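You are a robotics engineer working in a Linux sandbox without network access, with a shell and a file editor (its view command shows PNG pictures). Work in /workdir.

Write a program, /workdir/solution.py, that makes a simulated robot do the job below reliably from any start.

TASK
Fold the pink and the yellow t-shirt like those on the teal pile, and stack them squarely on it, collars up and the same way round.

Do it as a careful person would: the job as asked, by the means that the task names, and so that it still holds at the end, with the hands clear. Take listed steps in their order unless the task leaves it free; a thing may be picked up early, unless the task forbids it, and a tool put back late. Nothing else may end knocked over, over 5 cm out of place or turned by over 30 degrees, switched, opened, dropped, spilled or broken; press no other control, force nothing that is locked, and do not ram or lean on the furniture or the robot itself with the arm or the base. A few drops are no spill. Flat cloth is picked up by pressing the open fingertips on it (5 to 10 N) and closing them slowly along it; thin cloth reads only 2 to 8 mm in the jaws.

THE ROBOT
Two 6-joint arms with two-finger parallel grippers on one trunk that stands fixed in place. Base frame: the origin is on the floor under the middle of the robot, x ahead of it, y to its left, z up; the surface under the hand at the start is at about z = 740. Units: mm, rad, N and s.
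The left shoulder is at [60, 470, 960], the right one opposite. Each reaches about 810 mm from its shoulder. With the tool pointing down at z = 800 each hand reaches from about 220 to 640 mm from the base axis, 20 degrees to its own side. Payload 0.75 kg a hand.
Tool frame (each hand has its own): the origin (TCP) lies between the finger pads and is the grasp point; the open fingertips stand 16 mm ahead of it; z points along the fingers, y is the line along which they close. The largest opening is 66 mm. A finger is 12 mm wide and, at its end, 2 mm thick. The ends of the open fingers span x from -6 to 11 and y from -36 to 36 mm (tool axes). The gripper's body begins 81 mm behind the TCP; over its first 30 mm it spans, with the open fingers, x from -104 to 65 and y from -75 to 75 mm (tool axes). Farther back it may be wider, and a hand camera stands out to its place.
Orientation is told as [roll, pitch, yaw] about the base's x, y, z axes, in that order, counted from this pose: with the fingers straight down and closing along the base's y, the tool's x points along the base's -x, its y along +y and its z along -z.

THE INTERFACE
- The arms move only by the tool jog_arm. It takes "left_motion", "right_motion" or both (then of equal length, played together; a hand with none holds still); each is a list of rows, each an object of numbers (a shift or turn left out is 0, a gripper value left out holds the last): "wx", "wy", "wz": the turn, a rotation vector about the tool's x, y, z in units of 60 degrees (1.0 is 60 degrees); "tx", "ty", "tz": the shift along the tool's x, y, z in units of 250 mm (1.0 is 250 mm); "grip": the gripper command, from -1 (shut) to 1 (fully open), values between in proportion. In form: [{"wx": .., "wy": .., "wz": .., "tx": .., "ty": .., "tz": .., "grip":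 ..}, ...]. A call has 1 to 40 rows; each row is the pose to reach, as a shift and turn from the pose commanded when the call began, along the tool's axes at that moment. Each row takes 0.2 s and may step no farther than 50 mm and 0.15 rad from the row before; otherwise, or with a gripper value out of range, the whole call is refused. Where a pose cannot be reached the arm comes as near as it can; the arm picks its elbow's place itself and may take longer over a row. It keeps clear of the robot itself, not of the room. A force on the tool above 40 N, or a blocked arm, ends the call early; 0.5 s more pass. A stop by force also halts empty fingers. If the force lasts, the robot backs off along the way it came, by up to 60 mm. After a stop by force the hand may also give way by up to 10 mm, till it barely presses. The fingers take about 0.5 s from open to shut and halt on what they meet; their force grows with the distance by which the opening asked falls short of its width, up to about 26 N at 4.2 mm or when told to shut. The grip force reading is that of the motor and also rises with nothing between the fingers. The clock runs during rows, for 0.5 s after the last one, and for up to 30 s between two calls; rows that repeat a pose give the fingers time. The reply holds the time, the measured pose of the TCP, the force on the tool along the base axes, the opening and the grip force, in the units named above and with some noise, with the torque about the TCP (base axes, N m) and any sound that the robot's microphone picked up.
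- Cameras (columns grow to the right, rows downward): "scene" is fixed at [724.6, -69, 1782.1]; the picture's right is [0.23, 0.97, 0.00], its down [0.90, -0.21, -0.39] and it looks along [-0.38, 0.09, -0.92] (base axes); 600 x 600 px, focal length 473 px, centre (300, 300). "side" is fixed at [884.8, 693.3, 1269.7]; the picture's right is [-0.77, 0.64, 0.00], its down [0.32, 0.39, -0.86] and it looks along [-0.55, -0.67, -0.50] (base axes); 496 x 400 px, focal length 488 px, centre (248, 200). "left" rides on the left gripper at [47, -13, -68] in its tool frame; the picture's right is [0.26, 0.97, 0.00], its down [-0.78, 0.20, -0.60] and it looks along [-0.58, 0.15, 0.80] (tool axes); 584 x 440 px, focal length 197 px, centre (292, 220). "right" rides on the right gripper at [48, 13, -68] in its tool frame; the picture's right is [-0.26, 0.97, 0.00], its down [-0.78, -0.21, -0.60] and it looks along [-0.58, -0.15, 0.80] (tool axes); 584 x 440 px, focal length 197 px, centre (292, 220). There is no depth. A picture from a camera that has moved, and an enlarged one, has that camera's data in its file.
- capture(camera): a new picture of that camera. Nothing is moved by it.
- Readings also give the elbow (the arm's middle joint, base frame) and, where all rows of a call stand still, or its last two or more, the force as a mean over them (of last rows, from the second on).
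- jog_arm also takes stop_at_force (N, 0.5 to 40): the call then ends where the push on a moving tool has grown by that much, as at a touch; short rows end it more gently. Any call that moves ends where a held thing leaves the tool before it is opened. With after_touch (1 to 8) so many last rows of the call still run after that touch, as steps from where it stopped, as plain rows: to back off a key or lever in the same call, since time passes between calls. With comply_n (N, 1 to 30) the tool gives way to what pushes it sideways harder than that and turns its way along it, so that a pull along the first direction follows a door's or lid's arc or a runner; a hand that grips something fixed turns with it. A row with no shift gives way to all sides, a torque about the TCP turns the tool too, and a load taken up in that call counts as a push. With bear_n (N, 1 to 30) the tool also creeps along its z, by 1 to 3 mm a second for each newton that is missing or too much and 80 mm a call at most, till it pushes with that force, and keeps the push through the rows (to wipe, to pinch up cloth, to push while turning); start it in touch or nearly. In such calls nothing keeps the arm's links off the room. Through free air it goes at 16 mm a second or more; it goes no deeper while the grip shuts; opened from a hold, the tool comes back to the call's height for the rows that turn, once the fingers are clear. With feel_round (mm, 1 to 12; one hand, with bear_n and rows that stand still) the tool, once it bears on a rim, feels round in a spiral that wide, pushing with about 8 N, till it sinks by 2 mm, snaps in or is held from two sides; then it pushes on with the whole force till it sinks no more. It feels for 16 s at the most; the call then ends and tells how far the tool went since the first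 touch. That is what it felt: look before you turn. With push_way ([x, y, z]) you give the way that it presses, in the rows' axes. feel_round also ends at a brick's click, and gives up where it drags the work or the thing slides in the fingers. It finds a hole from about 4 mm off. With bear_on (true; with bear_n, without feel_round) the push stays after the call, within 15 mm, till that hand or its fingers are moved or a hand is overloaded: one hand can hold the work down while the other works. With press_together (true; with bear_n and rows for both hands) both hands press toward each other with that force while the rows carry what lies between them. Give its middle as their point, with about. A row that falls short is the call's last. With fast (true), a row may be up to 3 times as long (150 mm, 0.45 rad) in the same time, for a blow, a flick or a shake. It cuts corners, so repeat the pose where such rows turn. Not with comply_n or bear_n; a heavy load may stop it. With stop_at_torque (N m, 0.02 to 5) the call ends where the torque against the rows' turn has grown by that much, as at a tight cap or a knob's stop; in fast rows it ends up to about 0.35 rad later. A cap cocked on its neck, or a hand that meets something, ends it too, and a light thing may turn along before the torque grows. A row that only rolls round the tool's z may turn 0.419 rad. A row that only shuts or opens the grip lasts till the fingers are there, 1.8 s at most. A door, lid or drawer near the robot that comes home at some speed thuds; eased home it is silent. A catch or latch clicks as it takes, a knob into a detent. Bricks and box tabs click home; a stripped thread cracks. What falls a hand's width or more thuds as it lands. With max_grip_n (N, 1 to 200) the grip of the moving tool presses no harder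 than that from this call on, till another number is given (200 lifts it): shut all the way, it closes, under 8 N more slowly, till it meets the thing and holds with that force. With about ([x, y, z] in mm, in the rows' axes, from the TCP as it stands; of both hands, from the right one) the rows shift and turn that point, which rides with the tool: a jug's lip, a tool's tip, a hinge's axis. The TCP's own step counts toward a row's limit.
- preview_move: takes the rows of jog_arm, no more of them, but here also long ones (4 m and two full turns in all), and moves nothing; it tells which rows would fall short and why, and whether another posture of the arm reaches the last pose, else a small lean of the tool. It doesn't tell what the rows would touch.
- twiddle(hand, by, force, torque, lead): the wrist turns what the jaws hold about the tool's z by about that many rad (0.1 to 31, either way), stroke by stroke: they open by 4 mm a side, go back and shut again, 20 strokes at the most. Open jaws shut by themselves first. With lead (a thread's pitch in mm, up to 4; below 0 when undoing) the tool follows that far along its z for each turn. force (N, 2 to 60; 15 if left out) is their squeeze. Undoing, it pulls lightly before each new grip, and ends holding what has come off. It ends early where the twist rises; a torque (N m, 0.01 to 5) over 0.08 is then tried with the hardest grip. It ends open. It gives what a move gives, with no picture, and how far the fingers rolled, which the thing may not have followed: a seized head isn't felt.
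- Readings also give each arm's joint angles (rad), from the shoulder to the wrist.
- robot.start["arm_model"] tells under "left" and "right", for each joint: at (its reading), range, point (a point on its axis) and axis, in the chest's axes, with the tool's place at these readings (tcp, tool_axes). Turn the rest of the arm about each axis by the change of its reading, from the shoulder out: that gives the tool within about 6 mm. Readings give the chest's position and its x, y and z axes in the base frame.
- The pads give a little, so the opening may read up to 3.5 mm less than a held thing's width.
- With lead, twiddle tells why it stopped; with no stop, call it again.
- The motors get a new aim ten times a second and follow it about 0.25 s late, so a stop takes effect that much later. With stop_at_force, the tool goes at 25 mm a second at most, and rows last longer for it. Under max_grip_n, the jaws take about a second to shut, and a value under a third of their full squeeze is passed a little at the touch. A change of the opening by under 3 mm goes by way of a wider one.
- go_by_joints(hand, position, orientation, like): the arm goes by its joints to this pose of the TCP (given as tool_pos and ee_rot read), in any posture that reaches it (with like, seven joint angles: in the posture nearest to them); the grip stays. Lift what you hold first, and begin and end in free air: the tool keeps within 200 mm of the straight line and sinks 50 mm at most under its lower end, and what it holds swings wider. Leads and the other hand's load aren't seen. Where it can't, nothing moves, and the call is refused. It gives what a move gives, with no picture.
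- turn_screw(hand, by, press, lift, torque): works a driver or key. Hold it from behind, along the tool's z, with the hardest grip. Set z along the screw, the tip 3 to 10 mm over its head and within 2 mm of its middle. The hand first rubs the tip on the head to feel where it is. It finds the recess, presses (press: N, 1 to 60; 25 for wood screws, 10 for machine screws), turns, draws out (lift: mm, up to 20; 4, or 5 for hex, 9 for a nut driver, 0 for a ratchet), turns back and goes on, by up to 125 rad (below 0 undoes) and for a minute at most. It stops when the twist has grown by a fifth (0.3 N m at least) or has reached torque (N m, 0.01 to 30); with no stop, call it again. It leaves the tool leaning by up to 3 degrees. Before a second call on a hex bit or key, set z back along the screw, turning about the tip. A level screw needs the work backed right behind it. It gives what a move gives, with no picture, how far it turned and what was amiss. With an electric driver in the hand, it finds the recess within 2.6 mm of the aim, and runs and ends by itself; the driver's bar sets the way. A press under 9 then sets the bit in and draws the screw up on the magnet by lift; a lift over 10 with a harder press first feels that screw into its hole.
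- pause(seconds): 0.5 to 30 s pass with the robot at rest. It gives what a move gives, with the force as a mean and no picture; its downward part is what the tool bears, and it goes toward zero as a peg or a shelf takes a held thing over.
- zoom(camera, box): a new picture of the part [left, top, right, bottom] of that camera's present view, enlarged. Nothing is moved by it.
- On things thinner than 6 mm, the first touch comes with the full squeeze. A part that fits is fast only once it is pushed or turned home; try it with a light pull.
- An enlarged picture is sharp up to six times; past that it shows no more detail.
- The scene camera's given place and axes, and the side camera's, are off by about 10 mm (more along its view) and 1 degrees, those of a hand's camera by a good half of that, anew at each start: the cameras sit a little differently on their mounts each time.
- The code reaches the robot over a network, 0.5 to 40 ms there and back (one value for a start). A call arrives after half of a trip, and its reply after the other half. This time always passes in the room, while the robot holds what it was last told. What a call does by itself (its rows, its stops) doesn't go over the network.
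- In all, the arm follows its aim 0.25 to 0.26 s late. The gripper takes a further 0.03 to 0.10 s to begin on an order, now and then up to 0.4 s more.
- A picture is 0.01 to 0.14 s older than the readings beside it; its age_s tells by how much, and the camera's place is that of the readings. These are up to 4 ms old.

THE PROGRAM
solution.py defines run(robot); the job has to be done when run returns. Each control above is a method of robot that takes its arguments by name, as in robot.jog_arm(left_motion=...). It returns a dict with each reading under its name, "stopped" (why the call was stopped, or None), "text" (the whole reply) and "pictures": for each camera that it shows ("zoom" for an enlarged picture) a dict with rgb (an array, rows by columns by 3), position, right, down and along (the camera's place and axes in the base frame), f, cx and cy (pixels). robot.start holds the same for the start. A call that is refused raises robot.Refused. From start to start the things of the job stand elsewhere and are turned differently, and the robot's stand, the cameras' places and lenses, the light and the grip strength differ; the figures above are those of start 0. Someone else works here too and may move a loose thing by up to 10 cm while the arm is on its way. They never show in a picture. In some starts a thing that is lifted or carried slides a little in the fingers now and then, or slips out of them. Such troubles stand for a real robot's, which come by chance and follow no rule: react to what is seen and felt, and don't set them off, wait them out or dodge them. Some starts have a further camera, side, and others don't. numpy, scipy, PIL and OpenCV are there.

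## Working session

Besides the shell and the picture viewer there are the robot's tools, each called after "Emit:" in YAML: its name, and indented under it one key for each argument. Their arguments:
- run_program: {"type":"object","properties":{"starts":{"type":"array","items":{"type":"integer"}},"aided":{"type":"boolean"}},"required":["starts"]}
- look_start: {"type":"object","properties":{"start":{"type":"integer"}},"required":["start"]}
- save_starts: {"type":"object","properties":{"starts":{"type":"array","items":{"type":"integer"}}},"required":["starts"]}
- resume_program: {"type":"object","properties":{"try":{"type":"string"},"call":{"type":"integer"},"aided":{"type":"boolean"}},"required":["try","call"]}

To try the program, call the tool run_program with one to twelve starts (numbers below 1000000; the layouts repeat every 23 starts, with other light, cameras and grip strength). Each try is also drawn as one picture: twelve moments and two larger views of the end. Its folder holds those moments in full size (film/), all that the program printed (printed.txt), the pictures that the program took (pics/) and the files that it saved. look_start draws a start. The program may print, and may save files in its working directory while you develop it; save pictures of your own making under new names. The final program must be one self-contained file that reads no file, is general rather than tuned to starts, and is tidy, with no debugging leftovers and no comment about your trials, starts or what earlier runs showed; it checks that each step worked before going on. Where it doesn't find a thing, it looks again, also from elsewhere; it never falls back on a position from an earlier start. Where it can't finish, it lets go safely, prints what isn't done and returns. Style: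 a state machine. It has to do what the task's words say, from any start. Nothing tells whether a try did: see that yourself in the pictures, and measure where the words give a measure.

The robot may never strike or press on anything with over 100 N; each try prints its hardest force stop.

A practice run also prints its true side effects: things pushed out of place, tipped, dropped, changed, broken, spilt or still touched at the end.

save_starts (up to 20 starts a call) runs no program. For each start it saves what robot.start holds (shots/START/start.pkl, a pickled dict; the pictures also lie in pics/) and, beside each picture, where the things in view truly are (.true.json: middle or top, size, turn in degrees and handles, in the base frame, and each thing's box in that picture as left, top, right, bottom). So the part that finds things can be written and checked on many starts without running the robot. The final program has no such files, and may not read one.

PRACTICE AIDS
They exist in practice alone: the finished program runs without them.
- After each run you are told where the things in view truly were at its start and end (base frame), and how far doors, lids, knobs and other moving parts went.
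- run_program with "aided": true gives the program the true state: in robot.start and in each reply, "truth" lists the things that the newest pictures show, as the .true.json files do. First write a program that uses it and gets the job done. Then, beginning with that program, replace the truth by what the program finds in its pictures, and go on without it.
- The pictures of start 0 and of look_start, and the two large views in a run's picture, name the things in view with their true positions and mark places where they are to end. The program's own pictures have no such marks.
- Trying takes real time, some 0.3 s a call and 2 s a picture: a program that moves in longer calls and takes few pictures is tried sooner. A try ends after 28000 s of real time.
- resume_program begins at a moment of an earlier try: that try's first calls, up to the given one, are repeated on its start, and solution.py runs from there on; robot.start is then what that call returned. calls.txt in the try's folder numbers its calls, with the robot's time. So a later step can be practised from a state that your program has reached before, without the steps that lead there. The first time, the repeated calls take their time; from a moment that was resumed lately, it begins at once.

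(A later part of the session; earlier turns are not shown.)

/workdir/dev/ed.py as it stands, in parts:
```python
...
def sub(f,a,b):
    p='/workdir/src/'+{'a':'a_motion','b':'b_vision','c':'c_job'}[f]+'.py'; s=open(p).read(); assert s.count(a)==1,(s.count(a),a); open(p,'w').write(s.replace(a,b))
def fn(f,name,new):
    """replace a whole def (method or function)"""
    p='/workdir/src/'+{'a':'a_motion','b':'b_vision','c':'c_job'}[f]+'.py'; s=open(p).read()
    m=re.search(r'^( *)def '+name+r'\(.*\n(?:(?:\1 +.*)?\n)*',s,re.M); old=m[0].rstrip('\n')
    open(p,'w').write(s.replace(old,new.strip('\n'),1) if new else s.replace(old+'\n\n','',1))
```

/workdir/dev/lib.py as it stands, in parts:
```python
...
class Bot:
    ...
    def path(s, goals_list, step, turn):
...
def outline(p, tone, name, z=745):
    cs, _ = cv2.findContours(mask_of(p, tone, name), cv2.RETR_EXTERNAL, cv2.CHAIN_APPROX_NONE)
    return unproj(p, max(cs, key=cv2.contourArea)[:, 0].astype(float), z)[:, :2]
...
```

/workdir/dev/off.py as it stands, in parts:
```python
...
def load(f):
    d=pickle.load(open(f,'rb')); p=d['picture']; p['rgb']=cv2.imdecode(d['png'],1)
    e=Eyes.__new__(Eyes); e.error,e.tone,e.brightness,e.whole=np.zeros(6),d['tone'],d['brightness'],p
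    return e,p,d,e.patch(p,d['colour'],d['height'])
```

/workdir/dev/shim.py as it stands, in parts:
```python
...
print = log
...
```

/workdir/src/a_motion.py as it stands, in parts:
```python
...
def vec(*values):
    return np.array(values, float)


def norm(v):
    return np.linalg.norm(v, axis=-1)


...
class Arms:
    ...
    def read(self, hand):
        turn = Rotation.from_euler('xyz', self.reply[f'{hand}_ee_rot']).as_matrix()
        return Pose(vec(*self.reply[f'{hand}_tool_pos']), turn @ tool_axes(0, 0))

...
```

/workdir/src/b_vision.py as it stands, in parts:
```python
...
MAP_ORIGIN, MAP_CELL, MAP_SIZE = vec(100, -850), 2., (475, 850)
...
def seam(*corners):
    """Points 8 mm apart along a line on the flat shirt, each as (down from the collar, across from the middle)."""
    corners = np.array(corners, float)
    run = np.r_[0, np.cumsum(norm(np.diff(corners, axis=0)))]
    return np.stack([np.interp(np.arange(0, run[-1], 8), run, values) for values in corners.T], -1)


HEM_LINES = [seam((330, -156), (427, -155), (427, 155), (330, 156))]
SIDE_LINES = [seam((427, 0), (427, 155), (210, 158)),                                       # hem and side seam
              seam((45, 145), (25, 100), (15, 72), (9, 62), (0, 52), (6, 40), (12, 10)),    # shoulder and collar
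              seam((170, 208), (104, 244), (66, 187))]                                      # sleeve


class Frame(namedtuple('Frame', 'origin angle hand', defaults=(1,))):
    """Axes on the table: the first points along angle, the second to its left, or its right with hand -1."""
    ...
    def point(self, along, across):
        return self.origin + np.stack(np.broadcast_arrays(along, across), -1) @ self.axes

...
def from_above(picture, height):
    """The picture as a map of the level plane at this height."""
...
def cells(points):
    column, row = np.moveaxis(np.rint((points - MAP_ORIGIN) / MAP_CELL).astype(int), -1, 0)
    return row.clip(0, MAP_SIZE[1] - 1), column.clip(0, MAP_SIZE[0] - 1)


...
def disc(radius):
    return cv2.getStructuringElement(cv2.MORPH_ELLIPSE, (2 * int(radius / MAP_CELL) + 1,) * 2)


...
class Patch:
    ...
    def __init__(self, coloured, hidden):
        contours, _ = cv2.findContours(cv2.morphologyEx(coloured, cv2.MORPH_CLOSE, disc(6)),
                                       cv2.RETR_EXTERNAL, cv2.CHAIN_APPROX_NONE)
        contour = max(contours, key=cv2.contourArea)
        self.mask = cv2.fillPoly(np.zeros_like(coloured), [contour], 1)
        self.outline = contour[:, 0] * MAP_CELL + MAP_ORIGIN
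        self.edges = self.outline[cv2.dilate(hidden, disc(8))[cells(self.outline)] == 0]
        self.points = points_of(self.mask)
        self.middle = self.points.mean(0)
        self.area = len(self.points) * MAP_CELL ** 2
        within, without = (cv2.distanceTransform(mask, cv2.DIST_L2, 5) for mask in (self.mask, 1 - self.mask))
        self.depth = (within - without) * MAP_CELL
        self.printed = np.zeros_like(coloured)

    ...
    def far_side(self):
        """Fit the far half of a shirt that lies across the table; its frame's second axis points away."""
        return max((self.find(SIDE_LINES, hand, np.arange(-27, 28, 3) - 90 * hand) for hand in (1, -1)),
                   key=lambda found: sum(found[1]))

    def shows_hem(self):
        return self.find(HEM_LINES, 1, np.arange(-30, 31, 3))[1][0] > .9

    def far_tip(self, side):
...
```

```bash
cd /workdir && cat dev/e_sc.py; cat dev/fake.py; cat dev/l.sh; cat dev/g.py; cat dev/off.py; cat dev/ed.py; cat dev/t_find.py; cat dev/tile.py
```

```text
@guard
def run(robot):
    b=Bot(robot); b.tone=table_tone(b.cap('scene')); name='yellow'
    y0=100; hw=94; x0=392; h='right'
    S=lambda P,z,g=None,**k:{h:(*spot2(h,P,20,25,z),g),**k}
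    c=V(430,-130); T=V(430,-225)
    b.go(S(c,860,1),S(c,795,n=2),S(c,757,n=2),S(T,757,step=30),S(T,900),tag='take')
    B=lambda x,y,w,z,t,r,gap=0,g=None,**k:{**{h:(*blade(h,(x,y+SIDE[h]*w,TZ+z),-SIDE[h]*85,t,SIDE[h]*r,gap),g) for h in HANDS},'step':50,**k}
    b.go(B(x0,y0,hw+60,170,20,90,g=.85,step=100,turn=.4)); RAW[0]=True
    b.go(B(x0,y0,hw+15,70,52,90,60),B(x0,y0,hw+15,20,52,90,60),B(x0,y0,hw+12,-5,52,90,60,n=2),B(x0,y0,hw-32,-5,52,90,60,step=15),tag='take'); b.zoom_at('side',V(400,100,790),350)
    b.go(B(x0,y0,hw-32,-4,52,90,60,-1),tag='take'); w=hw-38
    b.go(B(x0,y0,w,50,75,90),B(x0+20,y0,w,110,85,120),B(x0+40,y0,w,190,85,170),tag='take'); b.zoom_at('side',V(440,100,860),400)
    cx,cy,H=435,-210,42; n=cx-108
    b.go(B(n+10,cy,w,H+160,85,180),B(n+25,cy,w,H+120,85,200),tag='take'); b.zoom_at('side',V(380,cy,860),400)
    b.go(B(n+75,cy,w,H+90,80,235),B(n+110,cy,w,H+50,75,260),B(n+120,cy,w,H+16,68,270),tag='take'); b.zoom_at('side',V(440,cy,800),400)
    b.go(B(n+120,cy,w,H+16,68,270,0,-.3),B(n+120,cy,w+55,H+25,68,270,step=20),B(n+120,cy,w+110,H+170,60,270),tag='take')
    b.zoom_at('side',V(440,cy,800),400); look(b,name)
"""smoke test: fake.py START [file]; perfect arms, static picture"""
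import sys,os,pickle,numpy as np,cv2,runpy
from scipy.spatial.transform import Rotation as R
class Fake:
    class Refused(Exception): pass
    def __init__(s,n):
        s.start=pickle.load(open(f'/workdir/shots/{n}/start.pkl','rb')); s.r={k:v for k,v in s.start.items() if k!='pictures'}; s.r.update(stopped=None,text='')
        s.B=np.diag([-1.,1,-1]); s.p={h:np.array(s.r[h+'_tool_pos']) for h in('left','right')}; s.a={h:R.from_euler('xyz',s.r[h+'_ee_rot']).as_matrix()@s.B for h in s.p}
    def jog_arm(s,fast=False,**k):
        s.r=dict(s.r); n=0
        for h in s.p:
            p0,a0=s.p[h],s.a[h]
            for row in k.get(h+'_motion',[]):
                p=p0+a0@[250*row.get(q,0) for q in('tx','ty','tz')]; a=a0@R.from_rotvec([np.pi/3*row.get(q,0) for q in('wx','wy','wz')]).as_matrix()
                if np.linalg.norm(p-s.p[h])>50*(1+2*fast) or R.from_matrix(a@s.a[h].T).magnitude()>.15*(1+2*fast): raise s.Refused('long row')
                s.p[h],s.a[h]=p,a; n=len(k[h+'_motion'])
                if 'grip' in row: s.r[h+'_gripper_width']=max(3,33*(row['grip']+1))
            z=max(0,740-(s.p[h]+s.a[h]@[2.5,0,16])[2]+8.5*abs(s.a[h][2,0])); s.r[h+'_contact_force']=[0,0,1.5*z]
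            s.r[h+'_tool_pos']=list(s.p[h]+[0,0,z]); s.r[h+'_ee_rot']=list(R.from_matrix(s.a[h]@s.B).as_euler('xyz'))
        s.r['t']+=.2*n+.5
        if s.r['t']>600: raise SystemExit('600 s')
        return s.r
    def pause(s,**k): return s.r
    def capture(s,camera): return {**s.r,'pictures':{camera:s.start['pictures'][camera]}}
    def zoom(s,camera,box):
        p=dict(s.start['pictures'][camera]); l,t,r,b=box; k=600/(r-l); p.update(rgb=cv2.resize(p['rgb'][t:b,l:r],(600,600)),f=p['f']*k,cx=(p['cx']-l)*k,cy=(p['cy']-t)*k)
        return {**s.r,'pictures':{'zoom':p}}
os.makedirs('/tmp/fake',exist_ok=True); os.chdir('/tmp/fake'); os.system('rm -f /tmp/fake/*')
g={'__name__':'sol'}; exec(compile(open(sys.argv[2] if len(sys.argv)>2 else '/workdir/solution.py').read(),'/workdir/solution.py','exec'),g); g['run'](Fake(sys.argv[1]))
#!/bin/bash
# compact logs of runs; env X = extra exclude regex, I = include regex
for d in "$@"; do echo -n "${d#runs/}: "; grep -v "mv#" $d/log.txt | grep -vE "${X:-pinch \{}" | grep -E "${I:-.}" | sed -E 's/STATE ([a-z_]+) call ([0-9]+) t ([0-9]+)[.0-9]*/\U\1\E \2\/\3s/; s/np.float64//g; s/ +/ /g; s/\. / /g; s/\.\]/]/g' | cut -c1-${W:-130} | tr '\n' ';'; echo; done
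"""g.py W COLS dirs... : tiles v*.jpg (env F regex filter, N max per dir, C crop px, ROW=1 one row per dir)"""
import sys,glob,os,re,cv2,numpy as np
w,cols=int(sys.argv[1]),int(sys.argv[2]); ims=[]; E=os.environ; c=int(E.get('C',0))
for d in sys.argv[3:]:
    fs=[f for f in sorted(glob.glob(d+'/v*.jpg')) if re.search(E.get('F','.'),os.path.basename(f))]
    n=int(E.get('N',99)); fs=fs[int(E.get('K',0)):]; fs=fs[:n] if n>0 else fs[n:]
    for f in fs:
        im=cv2.imread(f); im=cv2.resize(im[c:340-c,c:340-c],(w,w),interpolation=cv2.INTER_AREA if w<340-2*c else cv2.INTER_CUBIC)
        cv2.putText(im,d.split('start')[-1]+' '+os.path.basename(f)[4:-4],(2,12),0,.42,(0,0,200),1); ims.append(im)
    if 'N' in E: ims+=[np.zeros((w,w,3),np.uint8)]*(abs(n)-len(fs))
ims+=[np.zeros((w,w,3),np.uint8)]*(-len(ims)%cols)
cv2.imwrite('/workdir/view/t.png',np.vstack([np.hstack(ims[i:i+cols]) for i in range(0,len(ims),cols)]))
import pickle,glob,sys
exec(open('/workdir/src/a_motion.py').read()+open('/workdir/src/b_vision.py').read())
np.set_printoptions(precision=2,suppress=True,linewidth=200)
def load(f):
    d=pickle.load(open(f,'rb')); p=d['picture']; p['rgb']=cv2.imdecode(d['png'],1)
    e=Eyes.__new__(Eyes); e.error,e.tone,e.brightness,e.whole=np.zeros(6),d['tone'],d['brightness'],p
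    return e,p,d,e.patch(p,d['colour'],d['height'])
import re
def sub(f,a,b):
    p='/workdir/src/'+{'a':'a_motion','b':'b_vision','c':'c_job'}[f]+'.py'; s=open(p).read(); assert s.count(a)==1,(s.count(a),a); open(p,'w').write(s.replace(a,b))
def fn(f,name,new):
    """replace a whole def (method or function)"""
    p='/workdir/src/'+{'a':'a_motion','b':'b_vision','c':'c_job'}[f]+'.py'; s=open(p).read()
    m=re.search(r'^( *)def '+name+r'\(.*\n(?:(?:\1 +.*)?\n)*',s,re.M); old=m[0].rstrip('\n')
    open(p,'w').write(s.replace(old,new.strip('\n'),1) if new else s.replace(old+'\n\n','',1))
exec(open('/workdir/dev/off.py').read())
import time
ims=[]
for f in sys.argv[1:]:
    e,p,d,pa=load(f); im=from_above(p,4)[...,::-1].copy(); t=time.time()
    R=[('S',pa.far_side(),SIDE_LINE),('H',pa.far_hem(),HEM_LINE),('L',pa.far_shoulder(1),SHOULDER_LINE),('R',pa.far_shoulder(-1),SHOULDER_LINE)]; t=time.time()-t
    n,m,line=max(R,key=lambda r:r[1].share)
    for q in m.frame.point(*line.T): cv2.circle(im,tuple(int(v) for v in cells(q)[::-1]),1,(255,0,0),-1)
    r,c=cells(pa.middle); im=np.pad(im,((160,160),(160,160),(0,0)))[r:r+320,c+20:c+300].transpose(1,0,2)[::-1,::-1]; im=cv2.resize(im,(192,168),interpolation=cv2.INTER_AREA)
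    cv2.putText(im,' '.join('%s%.0f'%(n,100*m.share) for n,m,_ in R),(2,13),0,.5,(0,0,255),1); ims.append(im)
ims+=[ims[0]*0]*(-len(ims)%7); print(t)
cv2.imwrite('/workdir/view/t.png',np.vstack([np.hstack(ims[i:i+7]) for i in range(0,len(ims),7)]))
import sys, cv2, numpy as np, os
def tile(files,out,w=480,cols=4):
    ims=[]
    for f in files:
        im=cv2.imread(f) if isinstance(f,str) else f
        s=w/max(im.shape[:2]); im=cv2.resize(im,None,fx=s,fy=s,interpolation=cv2.INTER_AREA if s<1 else cv2.INTER_CUBIC)
        ims.append(im)
        if isinstance(f,str): cv2.putText(im,os.path.basename(f)[:-4],(5,18),0,.55,(0,0,255),2)
    h=max(i.shape[0] for i in ims); ww=max(i.shape[1] for i in ims)
    cols=min(cols,len(ims))
    rows=-(-len(ims)//cols)
    o=np.zeros((rows*h,cols*ww,3),np.uint8)
    for i,im in enumerate(ims):
        o[i//cols*h:i//cols*h+im.shape[0],i%cols*ww:i%cols*ww+im.shape[1]]=im
    cv2.imwrite(out,o)
if __name__=='__main__':
    tile(sys.argv[3:],'/workdir/view/t.png',int(sys.argv[1]),int(sys.argv[2]))
```

```bash
cd /workdir && cat dev/lib.py | head -150; ls runs/056_start1 | head -80; ls runs/049*; nproc; free -g
```

```text
import time
import numpy as np, cv2
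from scipy.spatial.transform import Rotation as Rot, Slerp
np.set_printoptions(precision=1, suppress=True, linewidth=200)
R0 = np.diag([-1., 1., -1.])
HANDS = ('left', 'right')
SH = {'left': np.array([60., 470., 960.]), 'right': np.array([60., -470., 960.])}
TZ = 740.
def V(*a): return np.array(a, float)
def unit(v): return np.asarray(v, float) / (np.linalg.norm(v) + 1e-12)
def frame(z, y):
    z = unit(z); y = unit(np.asarray(y, float) - z * np.dot(y, z))
    return np.stack([np.cross(y, z), y, z], 1)
def ori(head, tilt, roll=0.):
    """fingers lean by tilt toward heading head; roll about the fingers (deg)"""
    return Rot.from_euler('z', head, degrees=True).as_matrix() @ Rot.from_euler('y', -tilt, degrees=True).as_matrix() @ Rot.from_euler('z', roll, degrees=True).as_matrix() @ R0
def heading(h, p):
    return np.degrees(np.arctan2(p[1] - SH[h][1], p[0] - SH[h][0]))
def proj(p, P):
    d = np.asarray(P, float) - p['position']; z = d @ p['along']
    return np.stack([p['cx'] + p['f'] * (d @ p['right']) / z, p['cy'] + p['f'] * (d @ p['down']) / z], -1)
def ray(p, uv):
    uv = np.asarray(uv, float)
    return p['along'] + ((uv[..., :1] - p['cx']) * p['right'] + (uv[..., 1:] - p['cy']) * p['down']) / p['f']
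def unproj(p, uv, z):
    r = ray(p, uv)
    return p['position'] + r * ((z - p['position'][2]) / r[..., 2:])
def log(*a):
    with open('log.txt', 'a') as f: print(*a, file=f)
class Bot:
    def __init__(s, robot):
        s.r = robot; s.last = robot.start; s.t0 = time.time()
        if 'left_tool_pos' not in s.last: s.last = robot.pause(seconds=0.5)
        s.cmd = {h: s.meas(h) for h in HANDS}; s.hist = []
        if s.last['t'] > 1:
            import glob, pickle
            best = (8, None)
            for f in glob.glob('/workdir/runs/*/cmd.pkl'):
                for t, m, c in pickle.load(open(f, 'rb')):
                    d = abs(t - s.last['t']) + sum(np.linalg.norm(m[h] - s.cmd[h][0]) for h in HANDS) / 10
                    if d < best[0]: best = (d, c)
            log('resync', best[0])
            if best[1]: s.cmd = best[1]
            else:
                for h in HANDS: s.last = robot.go_by_joints(hand=h, position=s.last[h + '_tool_pos'], orientation=s.last[h + '_ee_rot'])
            s.report('sync')
        s.cams = dict(robot.start.get('pictures', {})); s.cams.pop('zoom', 0); s.truth = robot.start.get('truth')
    def meas(s, h):
        return V(*s.last[h + '_tool_pos']), Rot.from_euler('xyz', s.last[h + '_ee_rot']).as_matrix() @ R0
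    def report(s, tag, hands=HANDS):
        L = s.last
        o = f"[{time.time()-s.t0:.0f}|{L['t']}] {tag}"
        for h in hands:
            p, R = s.meas(h)
            o += f" {h[0]}:{p} e{p - s.cmd[h][0]} a{np.degrees(Rot.from_matrix(R @ s.cmd[h][1].T).magnitude()):.1f} F{V(*L[h+'_contact_force'])} w{L[h+'_gripper_width']} q{L[h+'_joint angles'][4:]}"
        ex = [l for l in L['text'].split('\n') if not l.startswith(('t:', 'left_', 'right_', 'chest')) and 'joints allow' not in l]
        log(o, L['stopped'] or '', ex or '')
    def play(s, paths, tag='', **kw):
        """paths: hand -> list of (p, R, grip or None)"""
        n = max(len(v) for v in paths.values())
        for i in range(0, n, 40):
            args = {}
            for h, path in paths.items():
                path = (path + [path[-1]] * n)[:n][i:i + 40]
                p0, Rc = s.cmd[h]; rows = []
                for p, R, g in path:
                    t = Rc.T @ (p - p0) / 250; w = Rot.from_matrix(Rc.T @ R).as_rotvec() / (np.pi / 3)
                    row = dict(zip(('tx', 'ty', 'tz', 'wx', 'wy', 'wz'), map(float, (*t, *w))))
                    if g is not None: row['grip'] = float(g)
                    rows.append(row)
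                args[h + '_motion'] = rows
                s.cmd[h] = (np.array(path[-1][0], float), path[-1][1])
            s.last = s.r.jog_arm(**args, **kw)
            s.report(tag + f'({len(rows)})', list(paths))
            import pickle; s.hist.append((s.last['t'], {h: s.meas(h)[0] for h in HANDS}, dict(s.cmd))); pickle.dump(s.hist, open('cmd.pkl', 'wb'))
            if s.last['stopped'] or 'out of reach' in s.last['text']:
                for h in (HANDS if s.last['stopped'] else paths): s.cmd[h] = s.meas(h)
                return False
        return True
    def path(s, goals_list, step, turn):
        hands = sorted({h for g in goals_list for h in g if h in HANDS})
        cur = {h: s.cmd[h] for h in hands}; out = {h: [] for h in hands}
        for g in goals_list:
            u = np.linspace(0, 1, 41); P = {}; Q = {}; G = {}; cost = np.full(40, 1e-6)
            for h in hands:
                a = tuple(g.get(h, ())) + (None,) * 3
                p1 = cur[h][0] if a[0] is None else V(*a[0])
                R1 = lean(h, p1, cur[h][1] if a[1] is None else a[1])
                P[h] = cur[h][0] + u[:, None] * (p1 - cur[h][0]); G[h] = a[2]
                Rs = Slerp([0, 1], Rot.from_matrix([cur[h][1], R1]))(u).as_matrix()
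                Q[h] = Rot.from_matrix([Rs[0]] + [lean(h, p, R) for p, R in zip(P[h][1:], Rs[1:])])
                cost = np.maximum(cost, np.maximum(np.linalg.norm(p1 - cur[h][0]) / 40 / g.get('step', step), (Q[h][1:] * Q[h][:-1].inv()).magnitude() / g.get('turn', turn)))
            c = np.r_[0, np.cumsum(cost)]; n = int(max(g.get('n', 1), np.ceil(c[-1])))
            t = np.clip(np.interp(np.arange(1, n + 1) / n * c[-1], c, u), 0, 1)
            for h in hands:
                Rs = Slerp(u, Q[h])(t).as_matrix()
                out[h] += [(P[h][0] + k * (P[h][-1] - P[h][0]), R, G[h]) for k, R in zip(t, Rs)]
                cur[h] = out[h][-1][:2]
        return out
    def go(s, *goals, tag='', step=70., turn=.28, **kw):
        return s.play(s.path(goals, step, turn), tag, fast=True, **kw)
    def grip(s, hands, vals, tag='grip', **kw):
        return s.play({h: [(s.cmd[h][0] + V(0, 0, .6 * (i % 2)-.6), s.cmd[h][1], g) for i, g in enumerate(vals)] for h in hands}, tag, **kw)
    def cap(s, cam):
        r = s.r.capture(camera=cam); s.truth = r.get('truth'); s.cams[cam] = r['pictures'][cam]
        return s.cams[cam]
    def zoom_at(s, cam, P, size):
        if cam not in s.cams or cam in HANDS: s.cap(cam)
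        p = s.cams[cam]; u, v = proj(p, P); H, W = p['rgb'].shape[:2]
        r = min(size / 2 * p['f'] / np.linalg.norm(P - p['position']), H / 2); rx = r * W / H
        u = np.clip(u, rx, W - rx); v = np.clip(v, r, H - r)
        r = s.r.zoom(camera=cam, box=[int(u - rx), int(v - r), int(u + rx), int(v + r)]); s.truth = r.get('truth')
        return r['pictures']['zoom']
    def tr(s, name):
        for t in s.truth or []:
            if t['name'].startswith(name):
                log('   TRUE', {k: t.get(k) for k in ('centre', 'own_corners', 'neck', 'lies_open', 'top_z')}); return t
UP, FORE, HAND, BEND = 305.9, 300., 200., 0.1974
def ik(h, p, R):
    """joint angles (waist, shoulder, elbow, forearm roll, wrist, tool roll) with |forearm roll| <= 90 deg, or None"""
    w = np.asarray(p, float) - R[:, 2] * HAND - SH[h]
    d = np.linalg.norm(w)
    if d > UP + FORE - 3: return None
    q1 = np.arctan2(w[1], w[0]); aim = np.arctan2(np.hypot(w[0], w[1]), w[2])
    q2 = aim - np.arccos((UP**2 + d * d - FORE**2) / (2 * UP * d)) - BEND
    fa = aim + np.arccos((FORE**2 + d * d - UP**2) / (2 * FORE * d))
    F = Rot.from_euler('ZY', [q1, fa]).as_matrix()
    a, b, c = Rot.from_matrix(F.T @ R).as_euler('ZYZ')
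    if abs(a) > np.pi / 2: a, b, c = a - np.sign(a) * np.pi, -b, c - np.sign(c) * np.pi
    if q2 > 1.21 or fa - q2 > 3.05 or not -1.8 < b < 2.17: return None
    return V(q1, q2, fa - q2, a, b, c)
def rad(h, p, tilt, roll=0., off=0.):
    return V(*p), ori(heading(h, p) + off, tilt, roll)

def reachable(h, p, z, slack=0.):
    w = np.asarray(p, float) - z * HAND - SH[h]
    r = np.hypot(w[..., 0], w[..., 1]) + slack; d = np.hypot(r, w[..., 2])
    aim = np.arctan2(r, w[..., 2])
    q2 = aim - np.arccos(np.clip((UP**2 + d * d - FORE**2) / (2 * UP * d), -1, 1)) - BEND
    fa = aim + np.arccos(np.clip((FORE**2 + d * d - UP**2) / (2 * FORE * d), -1, 1))
    zr = (z[..., 0] * w[..., 0] + z[..., 1] * w[..., 1]) / r
    return (d < 597) & (q2 < 1.2) & (zr * np.cos(fa) - z[..., 2] * np.sin(fa) > .17)
LEANS = np.radians(sorted(np.arange(-90, 110, .5), key=abs))
def lean(h, p, R):
    o = unit(V(*(p - SH[h])[:2], 0))
    rots = Rot.from_rotvec(LEANS[:, None] * V(o[1], -o[0], 0))
    ok = np.flatnonzero(reachable(h, p, rots.apply(R[:, 2])))
    if not len(ok): log('UNREACHABLE', h, p); return R
    return rots[int(ok[0])].as_matrix() @ R
def pinch_ori(h, P, yaw=None, z=TZ):
calls.txt
film
film.png
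log.txt
pics
printed.txt
solution.py
state.pkl
v01_4_survey.jpg
v01_4_survey.pkl
v02_6_survey.jpg
v02_6_survey.pkl
v03_56_calibrate.jpg
v03_56_calibrate.pkl
v04_58_make_room.jpg
v04_58_make_room.pkl
v05_64_pick.jpg
v05_64_pick.pkl
v06_70_trail.jpg
v06_70_trail.pkl
v07_82_spread.jpg
v07_82_spread.pkl
v08_94_spread.jpg
v08_94_spread.pkl
v09_104_spread.jpg
v09_104_spread.pkl
v10_107_first_side.jpg
v10_107_first_side.pkl
v11_115_first_side.jpg
v11_115_first_side.pkl
v12_123_second_side.jpg
v12_123_second_side.pkl
v13_130_halve.jpg
v13_130_halve.pkl
v14_137_halve.jpg
v14_137_halve.pkl
v15_141_swing.jpg
v15_141_swing.pkl
v16_144_swing.jpg
v16_144_swing.pkl
calls.txt
cmd.pkl
film
film.png
log.txt
pics
printed.txt
solution.py
2
               total        used        free      shared  buff/cache   available
Mem:               3           0           3           0           0           3
Swap:              0           0           0
```

View /workdir/start0/pics/000_scene.png

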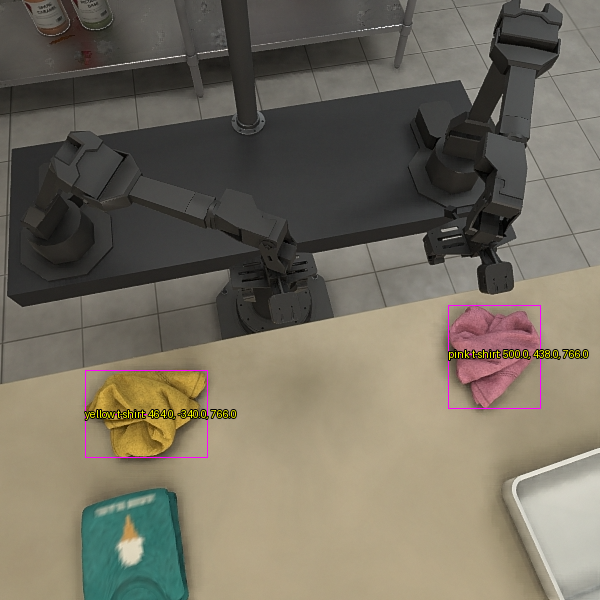

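```bash
cd /workdir && rm -f view/t.png; F=spread N=8 python3 dev/g.py 200 8 runs/056_start{1,15,16,19,20,22,3,8} && I='STATE|fit' dev/l.sh runs/056* | cut -c1-1500
```

```text
056_start1: SURVEY 0/0s;CALIBRATE 6/2s;CALIBRATE 11/9s;MAKE_ROOM 56/49s edge 304;PICK 62/56s;TRAIL 67/60s;STRETCH 74/73s;SPREAD 79/80s span 458; fit [282 25] -101 41/63/0 A89 p0.00 33 63 97;STRETCH 86/91s;SPREAD 91/98s span 469; fit [296 61] -96 12/65/63 A61 p0.02 28 36 56;STRETCH 97/108s;SPREAD 101/113s span 397; fit [455 37] -89 97/91/100 A107 p0.00 -89 -107 -109;FIRST_SIDE 105/121s; fit [455 39] -89 98/85/100 A119 p0.00 -116 -117 -126;FIRST_SIDE 113/134s; fit [471 5] -84 99/100/91 A121 p0.17 -116 -115 -144;SECOND_SIDE 121/151s; fit [454 24] -88 100/97/69 A109 p0.01 -94 -89 -94;HALVE 128/165s;SWING 139/180s;SWING 142/185s;SET_ASIDE 144/185s;
056_start15: SURVEY 0/0s;CALIBRATE 6/2s;MAKE_ROOM 50/42s edge 286;PICK 56/50s;TRAIL 61/54s;STRETCH 67/64s;SPREAD 71/70s span 402; fit [312 44] -81 32/20/66 A56 p0.00 121 18 -6;STRETCH 77/80s;SPREAD 78/82s span 234; fit [ 338 -156] 75 54/0/0 A35 p0.00 68 68 -59;STRETCH 84/92s;SPREAD 86/96s span 278; fit [245 99] -88 78/0/0 A16 p0.00 132 132 34;STRETCH 92/105s;SPREAD 93/107s span 239; fit [ 380 -190] 121 66/0/0 A17 p0.00 57 57 13;STRETCH 99/121s;SPREAD 100/123s span 216; fit [451 166] -139 73/0/0 A14 p0.00 121 121 46;STRETCH 106/133s;SPREAD 107/136s span 219; fit [ 395 -200] 119 78/0/0 A17 p0.00 118 118 26;PICK 118/156s;PICK 123/159s;TRAIL 128/162s;STRETCH 134/173s;SPREAD 137/177s span 348; fit [391 21] -55 89/0/0 A64 p0.00 13 -132 -99;STRETCH 143/187s;SPREAD 146/191s span 331;
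056_start16: SURVEY 0/0s;CALIBRATE 6/2s;MAKE_ROOM 53/44s edge 206;PICK 55/44s;TRAIL 61/50s;STRETCH 67/61s;SPREAD 71/67s span 419; fit [299 -31] 88 81/0/0 A63 p0.00 2 -48 -50;STRETCH 77/82s;SPREAD 79/85s span 283; fit [379 23] -63 73/0/0 A60 p0.02 -54 -102 -72;STRETCH 85/95s;SPREAD 88/100s span 362; fit [387 92] -69 100/0/0 A75 p0.00 2 -114 -113;STRETCH 94/109s;SPREAD 100/117s span 531; fit [150 8] -62 42/0/66 A57 p0.00 184 104 19;STRETCH 106/127s;SPREAD 110/133s span 410; fit [222 -90] 112 38/39/66 A52 p0.00 59 27 93;STRETCH 116/143s;SPREAD 118/146s span 298; fit [458 -35] 102 86/0/0 A65 p0.00 -44 -133 -143;SPREAD 122/153s span 298; fit [430 63] -77 90/0/0 A70 p0.00 -22 -147 -124;STRETCH 129/166s;SPREAD 132/170s span 363; fit [352 -80] 115 73/0/0 A54 p0.00 80 -36 -14;STRETCH 138/181s;SPREAD 141/185s span 338;PICK 144/191s;
056_start19: SURVEY 0/0s;CALIBRATE 6/1s;CALIBRATE 11/9s;PICK 16/15s;TRAIL 21/20s;STRETCH 27/30s;SPREAD 32/37s span 472; fit [354 43] -115 29/97/51 A81 p0.09 -65 -13 76;STRETCH 38/47s;SPREAD 42/53s span 414; fit [418 55] -115 81/44/99 A83 p0.00 -14 -75 3;STRETCH 48/64s;SPREAD 51/68s span 358; fit [335 -79] 128 24/97/56 A73 p0.00 -36 -29 76;STRETCH 57/79s;SPREAD 62/86s span 505; fit [313 33] 107 49/83/100 A61 p0.00 -11 24 61;STRETCH 68/96s;SPREAD 71/101s span 375; fit [444 39] -74 33/81/32 A103 p0.00 -82 -132 37;SPREAD 75/108s span 375; fit [446 -55] -72 27/86/42 A103 p0.00 -80 -132 36;STRETCH 82/121s;SPREAD 86/126s span 415; fit [342 -13] -97 63/83/100 A62 p0.00 -30 -4 81;STRETCH 92/136s;SPREAD 97/143s span 513; fit [294 104] -106 50/90/46 A63 p0.00 4 34 26;STRETCH 103/153s;SPREAD 106/157s span 373;PICK 111/165s;PICK 119/174s;PICK 127/184s;PICK 135/191s;
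056_start20: SURVEY 0/0s;CALIBRATE 6/2s;CALIBRATE 11/9s;MAKE_ROOM 56/49s edge 440;PICK 62/57s;TRAIL 67/61s;STRETCH 73/72s;SPREAD 77/78s span 416; fit [565 -49] 89 100/0/0 A75 p0.00 -3 -92 -106;STRETCH 85/91s;SPREAD 90/98s span 456; fit [421 177] 94 11/69/94 A52 p0.00 32 47 43;STRETCH 96/108s;SPREAD 99/112s span 354; fit [417 -16] 71 90/0/0 A45 p0.00 54 1 -45;STRETCH 107/124s;SPREAD 109/128s span 285; fit [ 431 -116] 73 77/0/0 A34 p0.00 -14 -18 -80;STRETCH 115/138s;SPREAD 118/142s span 347; fit [ 458 -137] 126 73/0/0 A26 p0.00 74 -36 73;PICK 129/164s;TRAIL 134/167s;STRETCH 140/177s;SPREAD 145/184s span 458; fit [525 0] -62 78/34/22 A79 p0.04 0 -51 -61;SPREAD 149/190s span 458;
056_start22: SURVEY 0/0s;CALIBRATE 6/2s;MAKE_ROOM 50/42s edge 216;PICK 52/42s;TRAIL 57/47s;STRETCH 63/57s;SPREAD 68/64s span 497; fit [265 52] -104 35/95/58 A87 p0.00 -46 -7 38;STRETCH 74/75s;SPREAD 78/80s span 403; fit [360 48] 66 52/69/100 A96 p0.00 -46 -122 -72;SPREAD 82/87s span 403; fit [374 -0] -89 92/100/73 A103 p0.00 -39 -117 -108;STRETCH 88/97s;SPREAD 91/102s span 362; fit [266 -87] -78 25/78/58 A59 p0.00 47 12 110;STRETCH 99/116s;SPREAD 101/119s span 289; fit [ 443 -117] 143 88/0/26 A54 p0.00 53 35 -59;STRETCH 108/131s;SPREAD 112/137s span 415; fit [147 -4] 78 19/0/56 A43 p0.00 110 98 42;STRETCH 118/147s;SPREAD 120/150s span 308; fit [211 -42] 76 76/0/0 A25 p0.00 76 53 10;STRETCH 126/160s;SPREAD 127/162s span 240; fit [333 68] -49 92/0/0 A42 p0.00 -53 -78 -65;STRETCH 133/173s;SPREAD 135/176s span 287;PICK 138/187s;TRAIL 143/191s;
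056_start3: SURVEY 0/0s;CALIBRATE 6/2s;MAKE_ROOM 51/42s edge 450;PICK 57/50s;TRAIL 62/53s;STRETCH 68/64s;SPREAD 73/70s span 442; fit [606 58] -88 100/0/0 A89 p0.00 -91 -112 -122;SPREAD 77/76s span 442; fit [595 111] -89 100/0/0 A88 p0.00 -84 -106 -118;STRETCH 83/86s;SPREAD 88/93s span 475; fit [ 430 -181] 103 23/91/37 A67 p0.00 25 36 68;STRETCH 94/103s;SPREAD 97/107s span 368; fit [533 -28] 96 88/94/41 A94 p0.19 -69 -87 -54;FIRST_SIDE 101/115s; fit [ 236 -435] -95 86/0/0 A28 p0.00 135 57 -6;PICK 103/115s;PICK 106/116s;PICK 109/117s;PICK 112/118s;PICK 115/119s;PICK 118/121s;
056_start8: SURVEY 0/0s;CALIBRATE 6/2s;CALIBRATE 11/9s;MAKE_ROOM 57/49s edge 212;PICK 63/56s;TRAIL 68/60s;STRETCH 74/71s;SPREAD 78/76s span 418; fit [344 54] -129 64/71/19 A96 p0.00 -62 -151 -11;STRETCH 85/94s;SPREAD 91/101s span 512; fit [241 20] -121 55/75/58 A71 p0.04 -50 0 103;STRETCH 97/112s;SPREAD 101/118s span 413; fit [343 36] 57 80/95/100 A91 p0.00 -25 -118 -69;STRETCH 107/128s;SPREAD 110/133s span 362; fit [377 -87] 68 93/0/0 A71 p0.00 35 -93 -176;STRETCH 117/149s;SPREAD 119/152s span 293; fit [ 433 -146] 142 43/0/30 A58 p0.00 68 -19 -47;STRETCH 125/162s;SPREAD 128/167s span 371; fit [258 -47] 58 70/0/0 A40 p0.00 77 25 4;STRETCH 134/177s;SPREAD 137/182s span 344; fit [269 25] 64 47/33/59 A77 p0.00 86 16 92;STRETCH 143/192s;
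```

View /workdir/view/t.png

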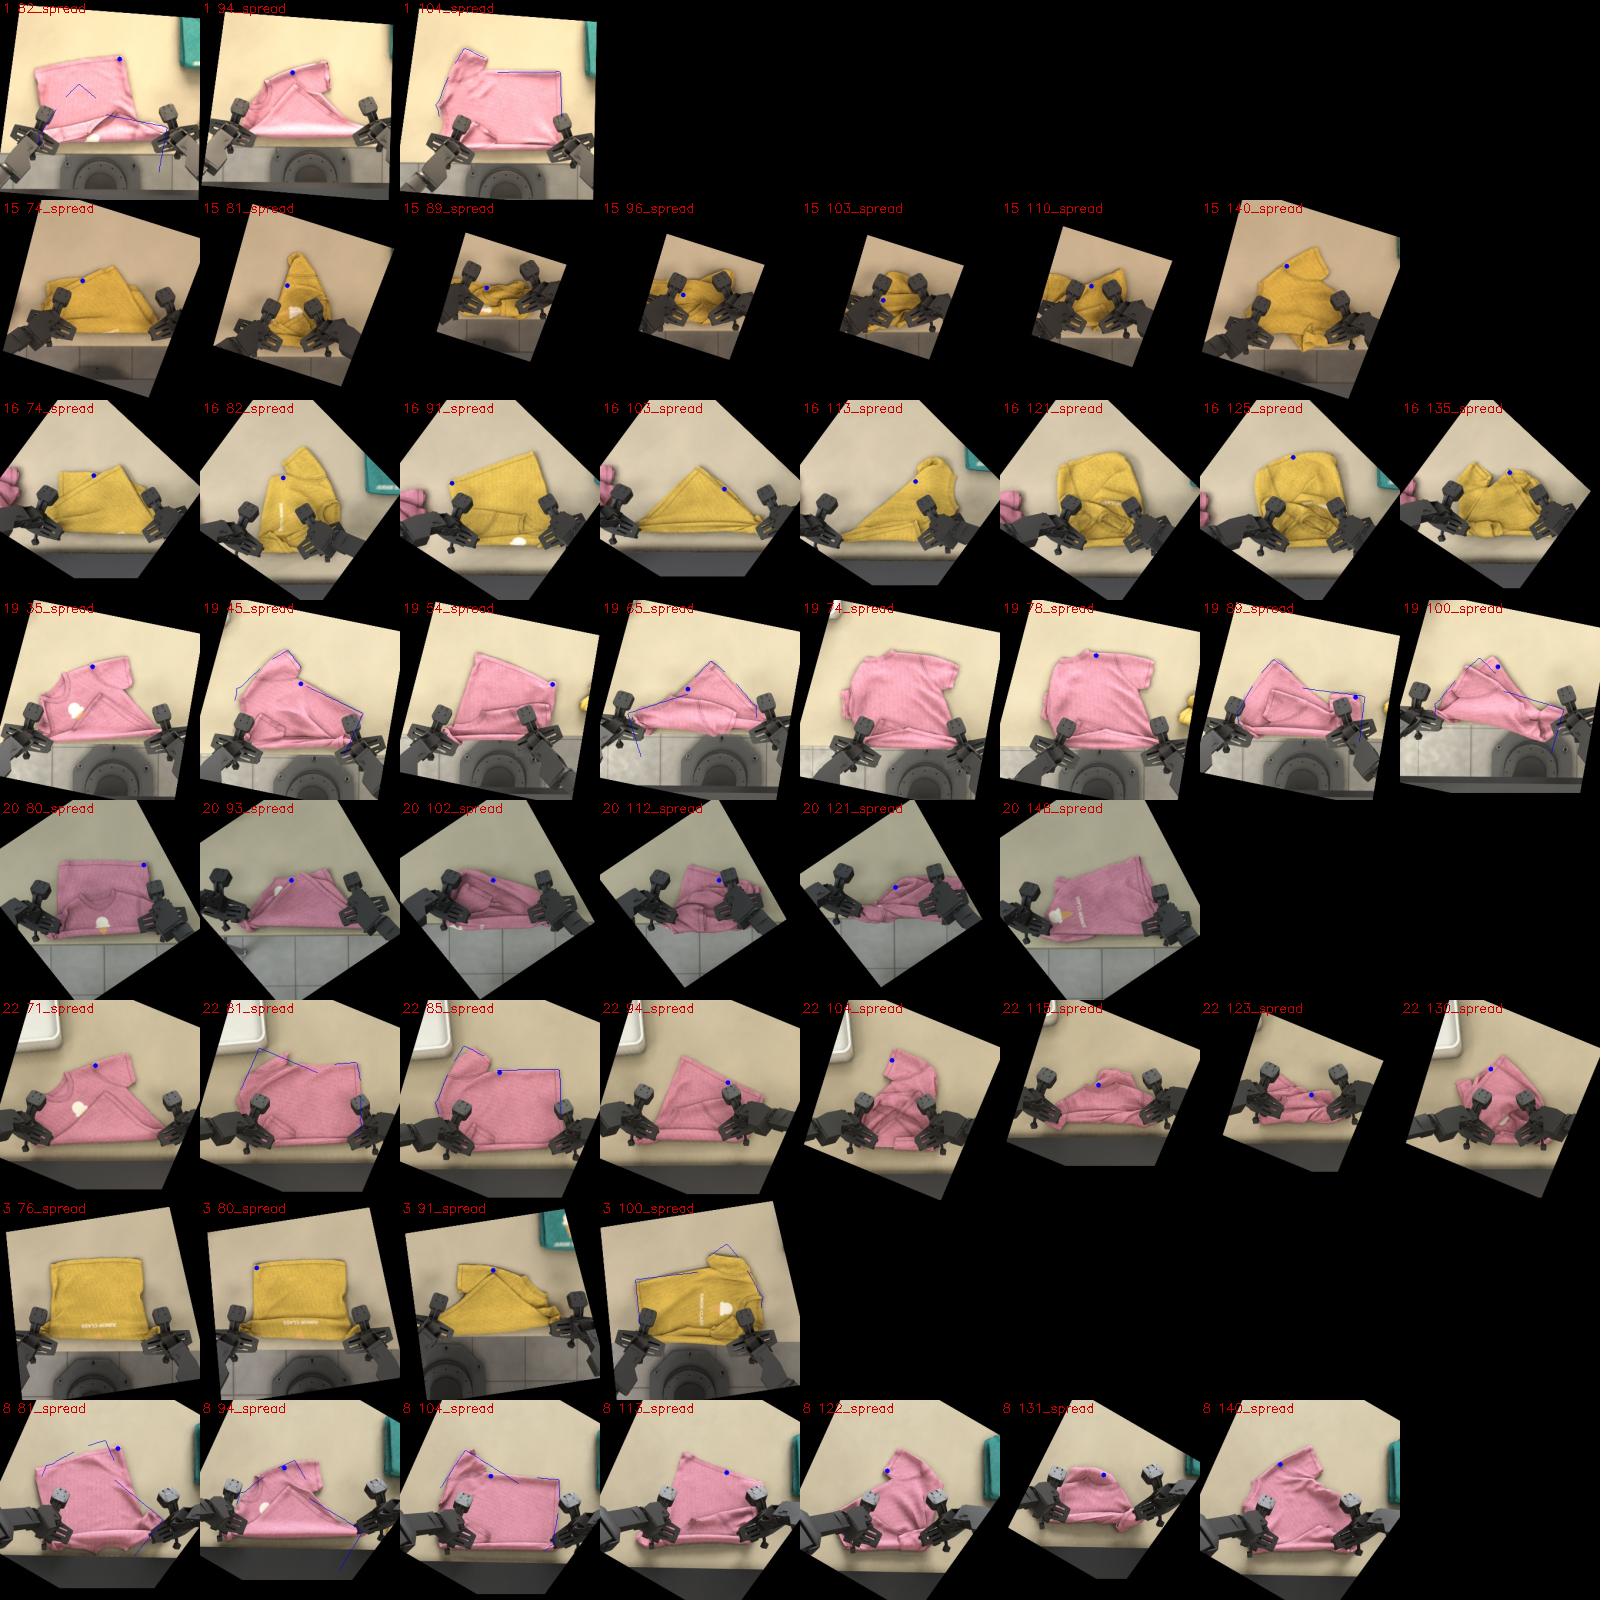

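```bash
cd /workdir && cat > /tmp/e1.py <<'E'
import sys; sys.path.insert(0,'/workdir/dev')
from ed import *
sub('b','''              seam((170, 208), (104, 244), (66, 187))]                                      # sleeve
''','''              seam((170, 208), (104, 244), (66, 187))]                                      # sleeve
SLEEVE_LINES = [seam((104, 244), (66, 187), (37, 128)), seam((104, 244), (186, 200), (183, 180))]
''')
fn('b','find','''
    def find(self, lines, anchor, hand, angles):
        """Lay lines of the flat shirt on the outline; gives the shirt's frame and the share of each line that fits."""
        line, starts = np.concatenate(lines), []
        inner = line + 25 * (vec(150, 0) - line) / norm(vec(150, 0) - line)[:, None]
        for angle in angles:
            turned = Frame(vec(0, 0), angle, hand)
            origins = self.outline[::2, None] - turned.point(*anchor)
            on, beside = (self.depth[cells(origins + turned.point(*points.T))] for points in (line, inner))
            cost = (np.minimum(np.abs(on), 20) + 20 * (beside < 0)).mean(1)
            starts.append((cost.min(), *origins[cost.argmin(), 0], angle))

        def misfit(q, points=line):
            places = (Frame(q[:2], q[2], hand).point(*points.T) - MAP_ORIGIN) / MAP_CELL
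            return ndimage.map_coordinates(self.depth, places.T[::-1], order=1, output=float, mode='nearest')

        q = least_squares(misfit, min(starts)[1:], loss='cauchy', f_scale=6, x_scale=[1, 1, .3]).x
        return Frame(q[:2], q[2], hand), [np.interp(np.abs(misfit(q, part)), [7, 20], [1, 0]).mean() for part in lines]
''')
sub('b','self.find(SIDE_LINES, hand,','self.find(SIDE_LINES, (427, 140), hand,')
sub('b','''        return self.find(HEM_LINES, 1, np.arange(-30, 31, 3))[1][0] > .9
''','''        return self.find(HEM_LINES, (427, 140), 1, np.arange(-36, 37, 3))

    def far_sleeve(self):
        return max((self.find(SLEEVE_LINES, (95, 232), hand, 180 + hand * np.arange(-10, 111, 4)) for hand in (1, -1)),
                   key=lambda found: sum(found[1]))
''')
E
python3 /tmp/e1.py; cat > dev/t_find.py <<'E'
exec(open('/workdir/dev/off.py').read())
import time,os
ims=[]
for f in sys.argv[1:]:
    e,p,d,pa=load(f); im=from_above(p,4)[...,::-1].copy(); t=time.time()
    R=[('S',pa.far_side(),SIDE_LINES,(255,0,0)),('H',pa.shows_hem(),HEM_LINES,(0,160,0)),('L',pa.far_sleeve(),SLEEVE_LINES,(0,0,255))]; t=time.time()-t
    for n,(fr,fit),lines,col in R:
        if min(fit)>.7:
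            for q in fr.point(*np.concatenate(lines).T): cv2.circle(im,tuple(int(v) for v in cells(q)[::-1]),2,col,-1)
    r,c=cells(pa.middle); im=np.pad(im,((160,160),(160,160),(0,0)))[r:r+320,c+20:c+300].transpose(1,0,2)[::-1,::-1]; im=cv2.resize(im,(176,154),interpolation=cv2.INTER_AREA)
    cv2.putText(im,' '.join('%s%.0f'%(n,100*min(m[1])) for n,m,*_ in R),(2,13),0,.5,(0,0,255),1); ims.append(im)
ims+=[ims[0]*0]*(-len(ims)%9); print(t)
cv2.imwrite('/workdir/view/t.png',np.vstack([np.hstack(ims[i:i+9]) for i in range(0,len(ims),9)]))
E
rm -f view/t.png; python3 dev/t_find.py runs/056*/v*spread.pkl; ls runs/05[2-4]*/v*{spread,walk}.pkl 2>/dev/null | wc -l
```

```text
0.41887497901916504
9
```

View /workdir/view/t.png

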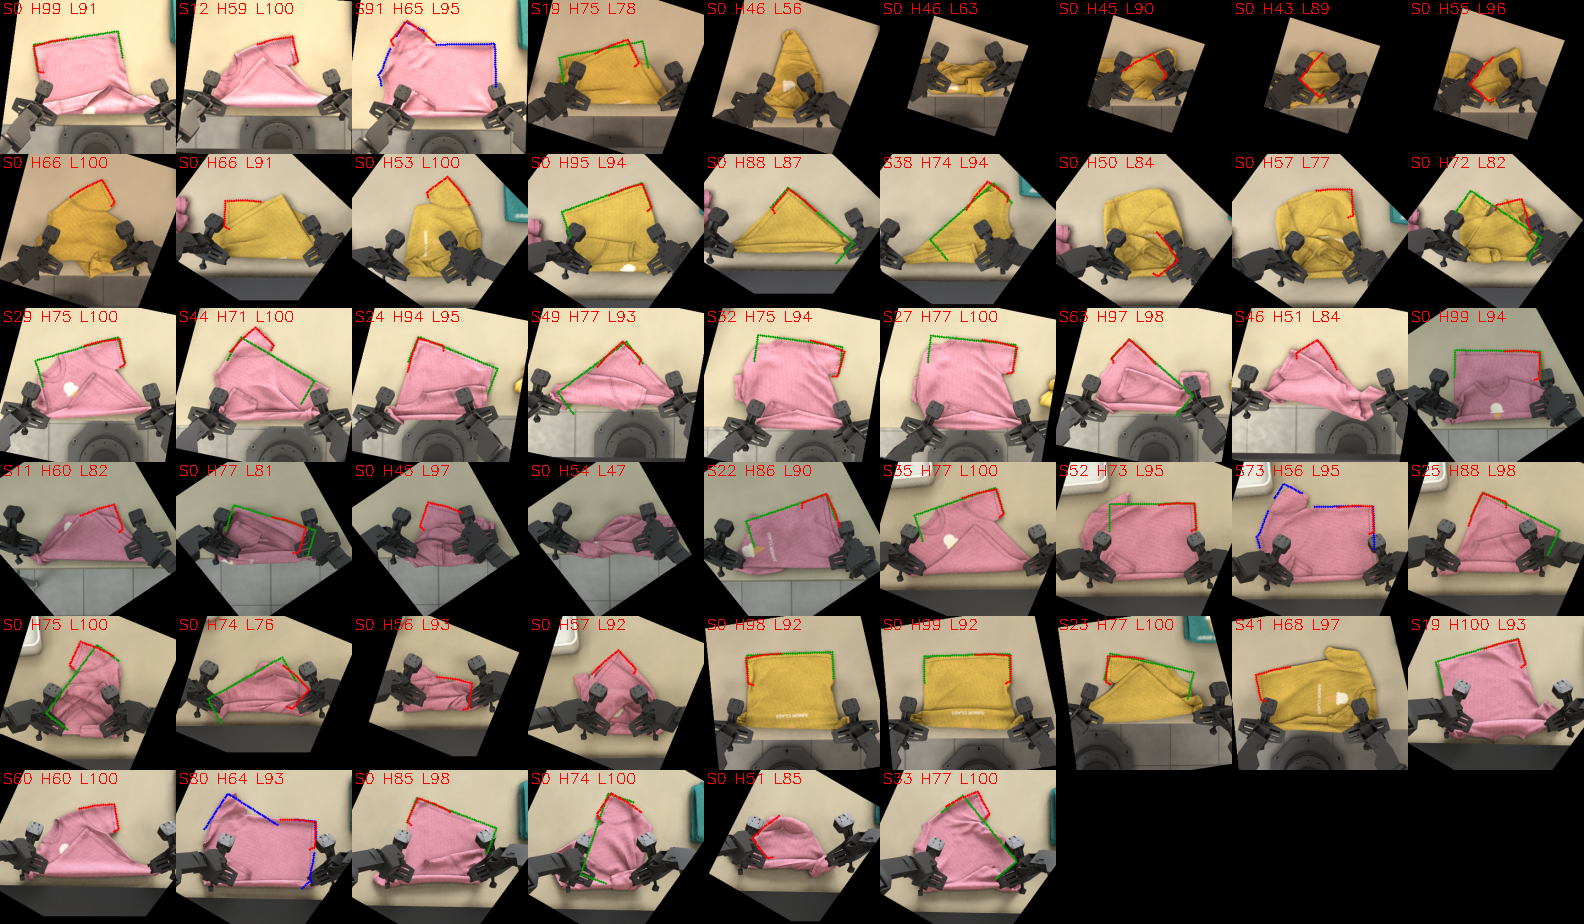

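```bash
cd /workdir && cat > /tmp/e1.py <<'E'
import sys; sys.path.insert(0,'/workdir/dev')
from ed import *
sub('b','''        self.edges = self.outline[cv2.dilate(hidden, disc(8))[cells(self.outline)] == 0]
''','''        self.hidden = cv2.dilate(hidden, disc(8)) > 0
        self.edges = self.outline[~self.hidden[cells(self.outline)]]
''')
fn('b','far_sleeve','''
    def far_sleeve(self):
        """The shirt's frame as given by a sleeve that sticks out from the far edge, or None."""
        for hand in (1, -1):
            frame, fits = self.find(SLEEVE_LINES, (98, 235), hand, 180 + hand * np.arange(-10, 111, 4))
            armpit = cells(frame.point(205, 180))
            if min(fits) > .85 and self.depth[armpit] < -5 and not self.hidden[armpit]:
                return frame
        return None
''')
fn('b','shows_hem','''
    def far_hem(self):
        """The shirt's frame if its hem is the far edge, or None."""
        frame, fits = self.find(HEM_LINES, (427, 140), 1, np.arange(-36, 37, 3))
        return frame if fits[0] > .9 and not self.hidden[cells(frame.point(427, vec(-150, 150)))].any() else None
''')
fn('b','beside','')
fn('b','far_tip','')
E
python3 /tmp/e1.py; cat > dev/t_find.py <<'E'
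exec(open('/workdir/dev/off.py').read())
import time,os
ims=[]
for f in sys.argv[1:]:
    try: e,p,d,pa=load(f)
    except Exception: continue
    im=from_above(p,4)[...,::-1].copy(); t=time.time(); S=pa.far_side()
    R=[(S[0] if min(S[1])>.7 else None,SIDE_LINES,(255,0,0)),(pa.far_hem(),HEM_LINES,(0,160,0)),(pa.far_sleeve(),SLEEVE_LINES,(0,0,255))]; t=time.time()-t
    for fr,lines,col in R:
        if fr:
            for q in fr.point(*np.concatenate(lines).T): cv2.circle(im,tuple(int(v) for v in cells(q)[::-1]),2,col,-1)
    r,c=cells(pa.middle); im=np.pad(im,((160,160),(160,160),(0,0)))[r:r+320,c+20:c+300].transpose(1,0,2)[::-1,::-1]; im=cv2.resize(im,(144,126),interpolation=cv2.INTER_AREA)
    ims.append(im)
ims+=[ims[0]*0]*(-len(ims)%10); print(t)
cv2.imwrite('/workdir/view/t.png',np.vstack([np.hstack(ims[i:i+10]) for i in range(0,len(ims),10)]))
E
rm -f view/t.png; python3 dev/t_find.py runs/056*/v*spread.pkl $(ls runs/05[2-4]*/v*{spread,walk}.pkl 2>/dev/null)
```

```text
0.176666259765625
```

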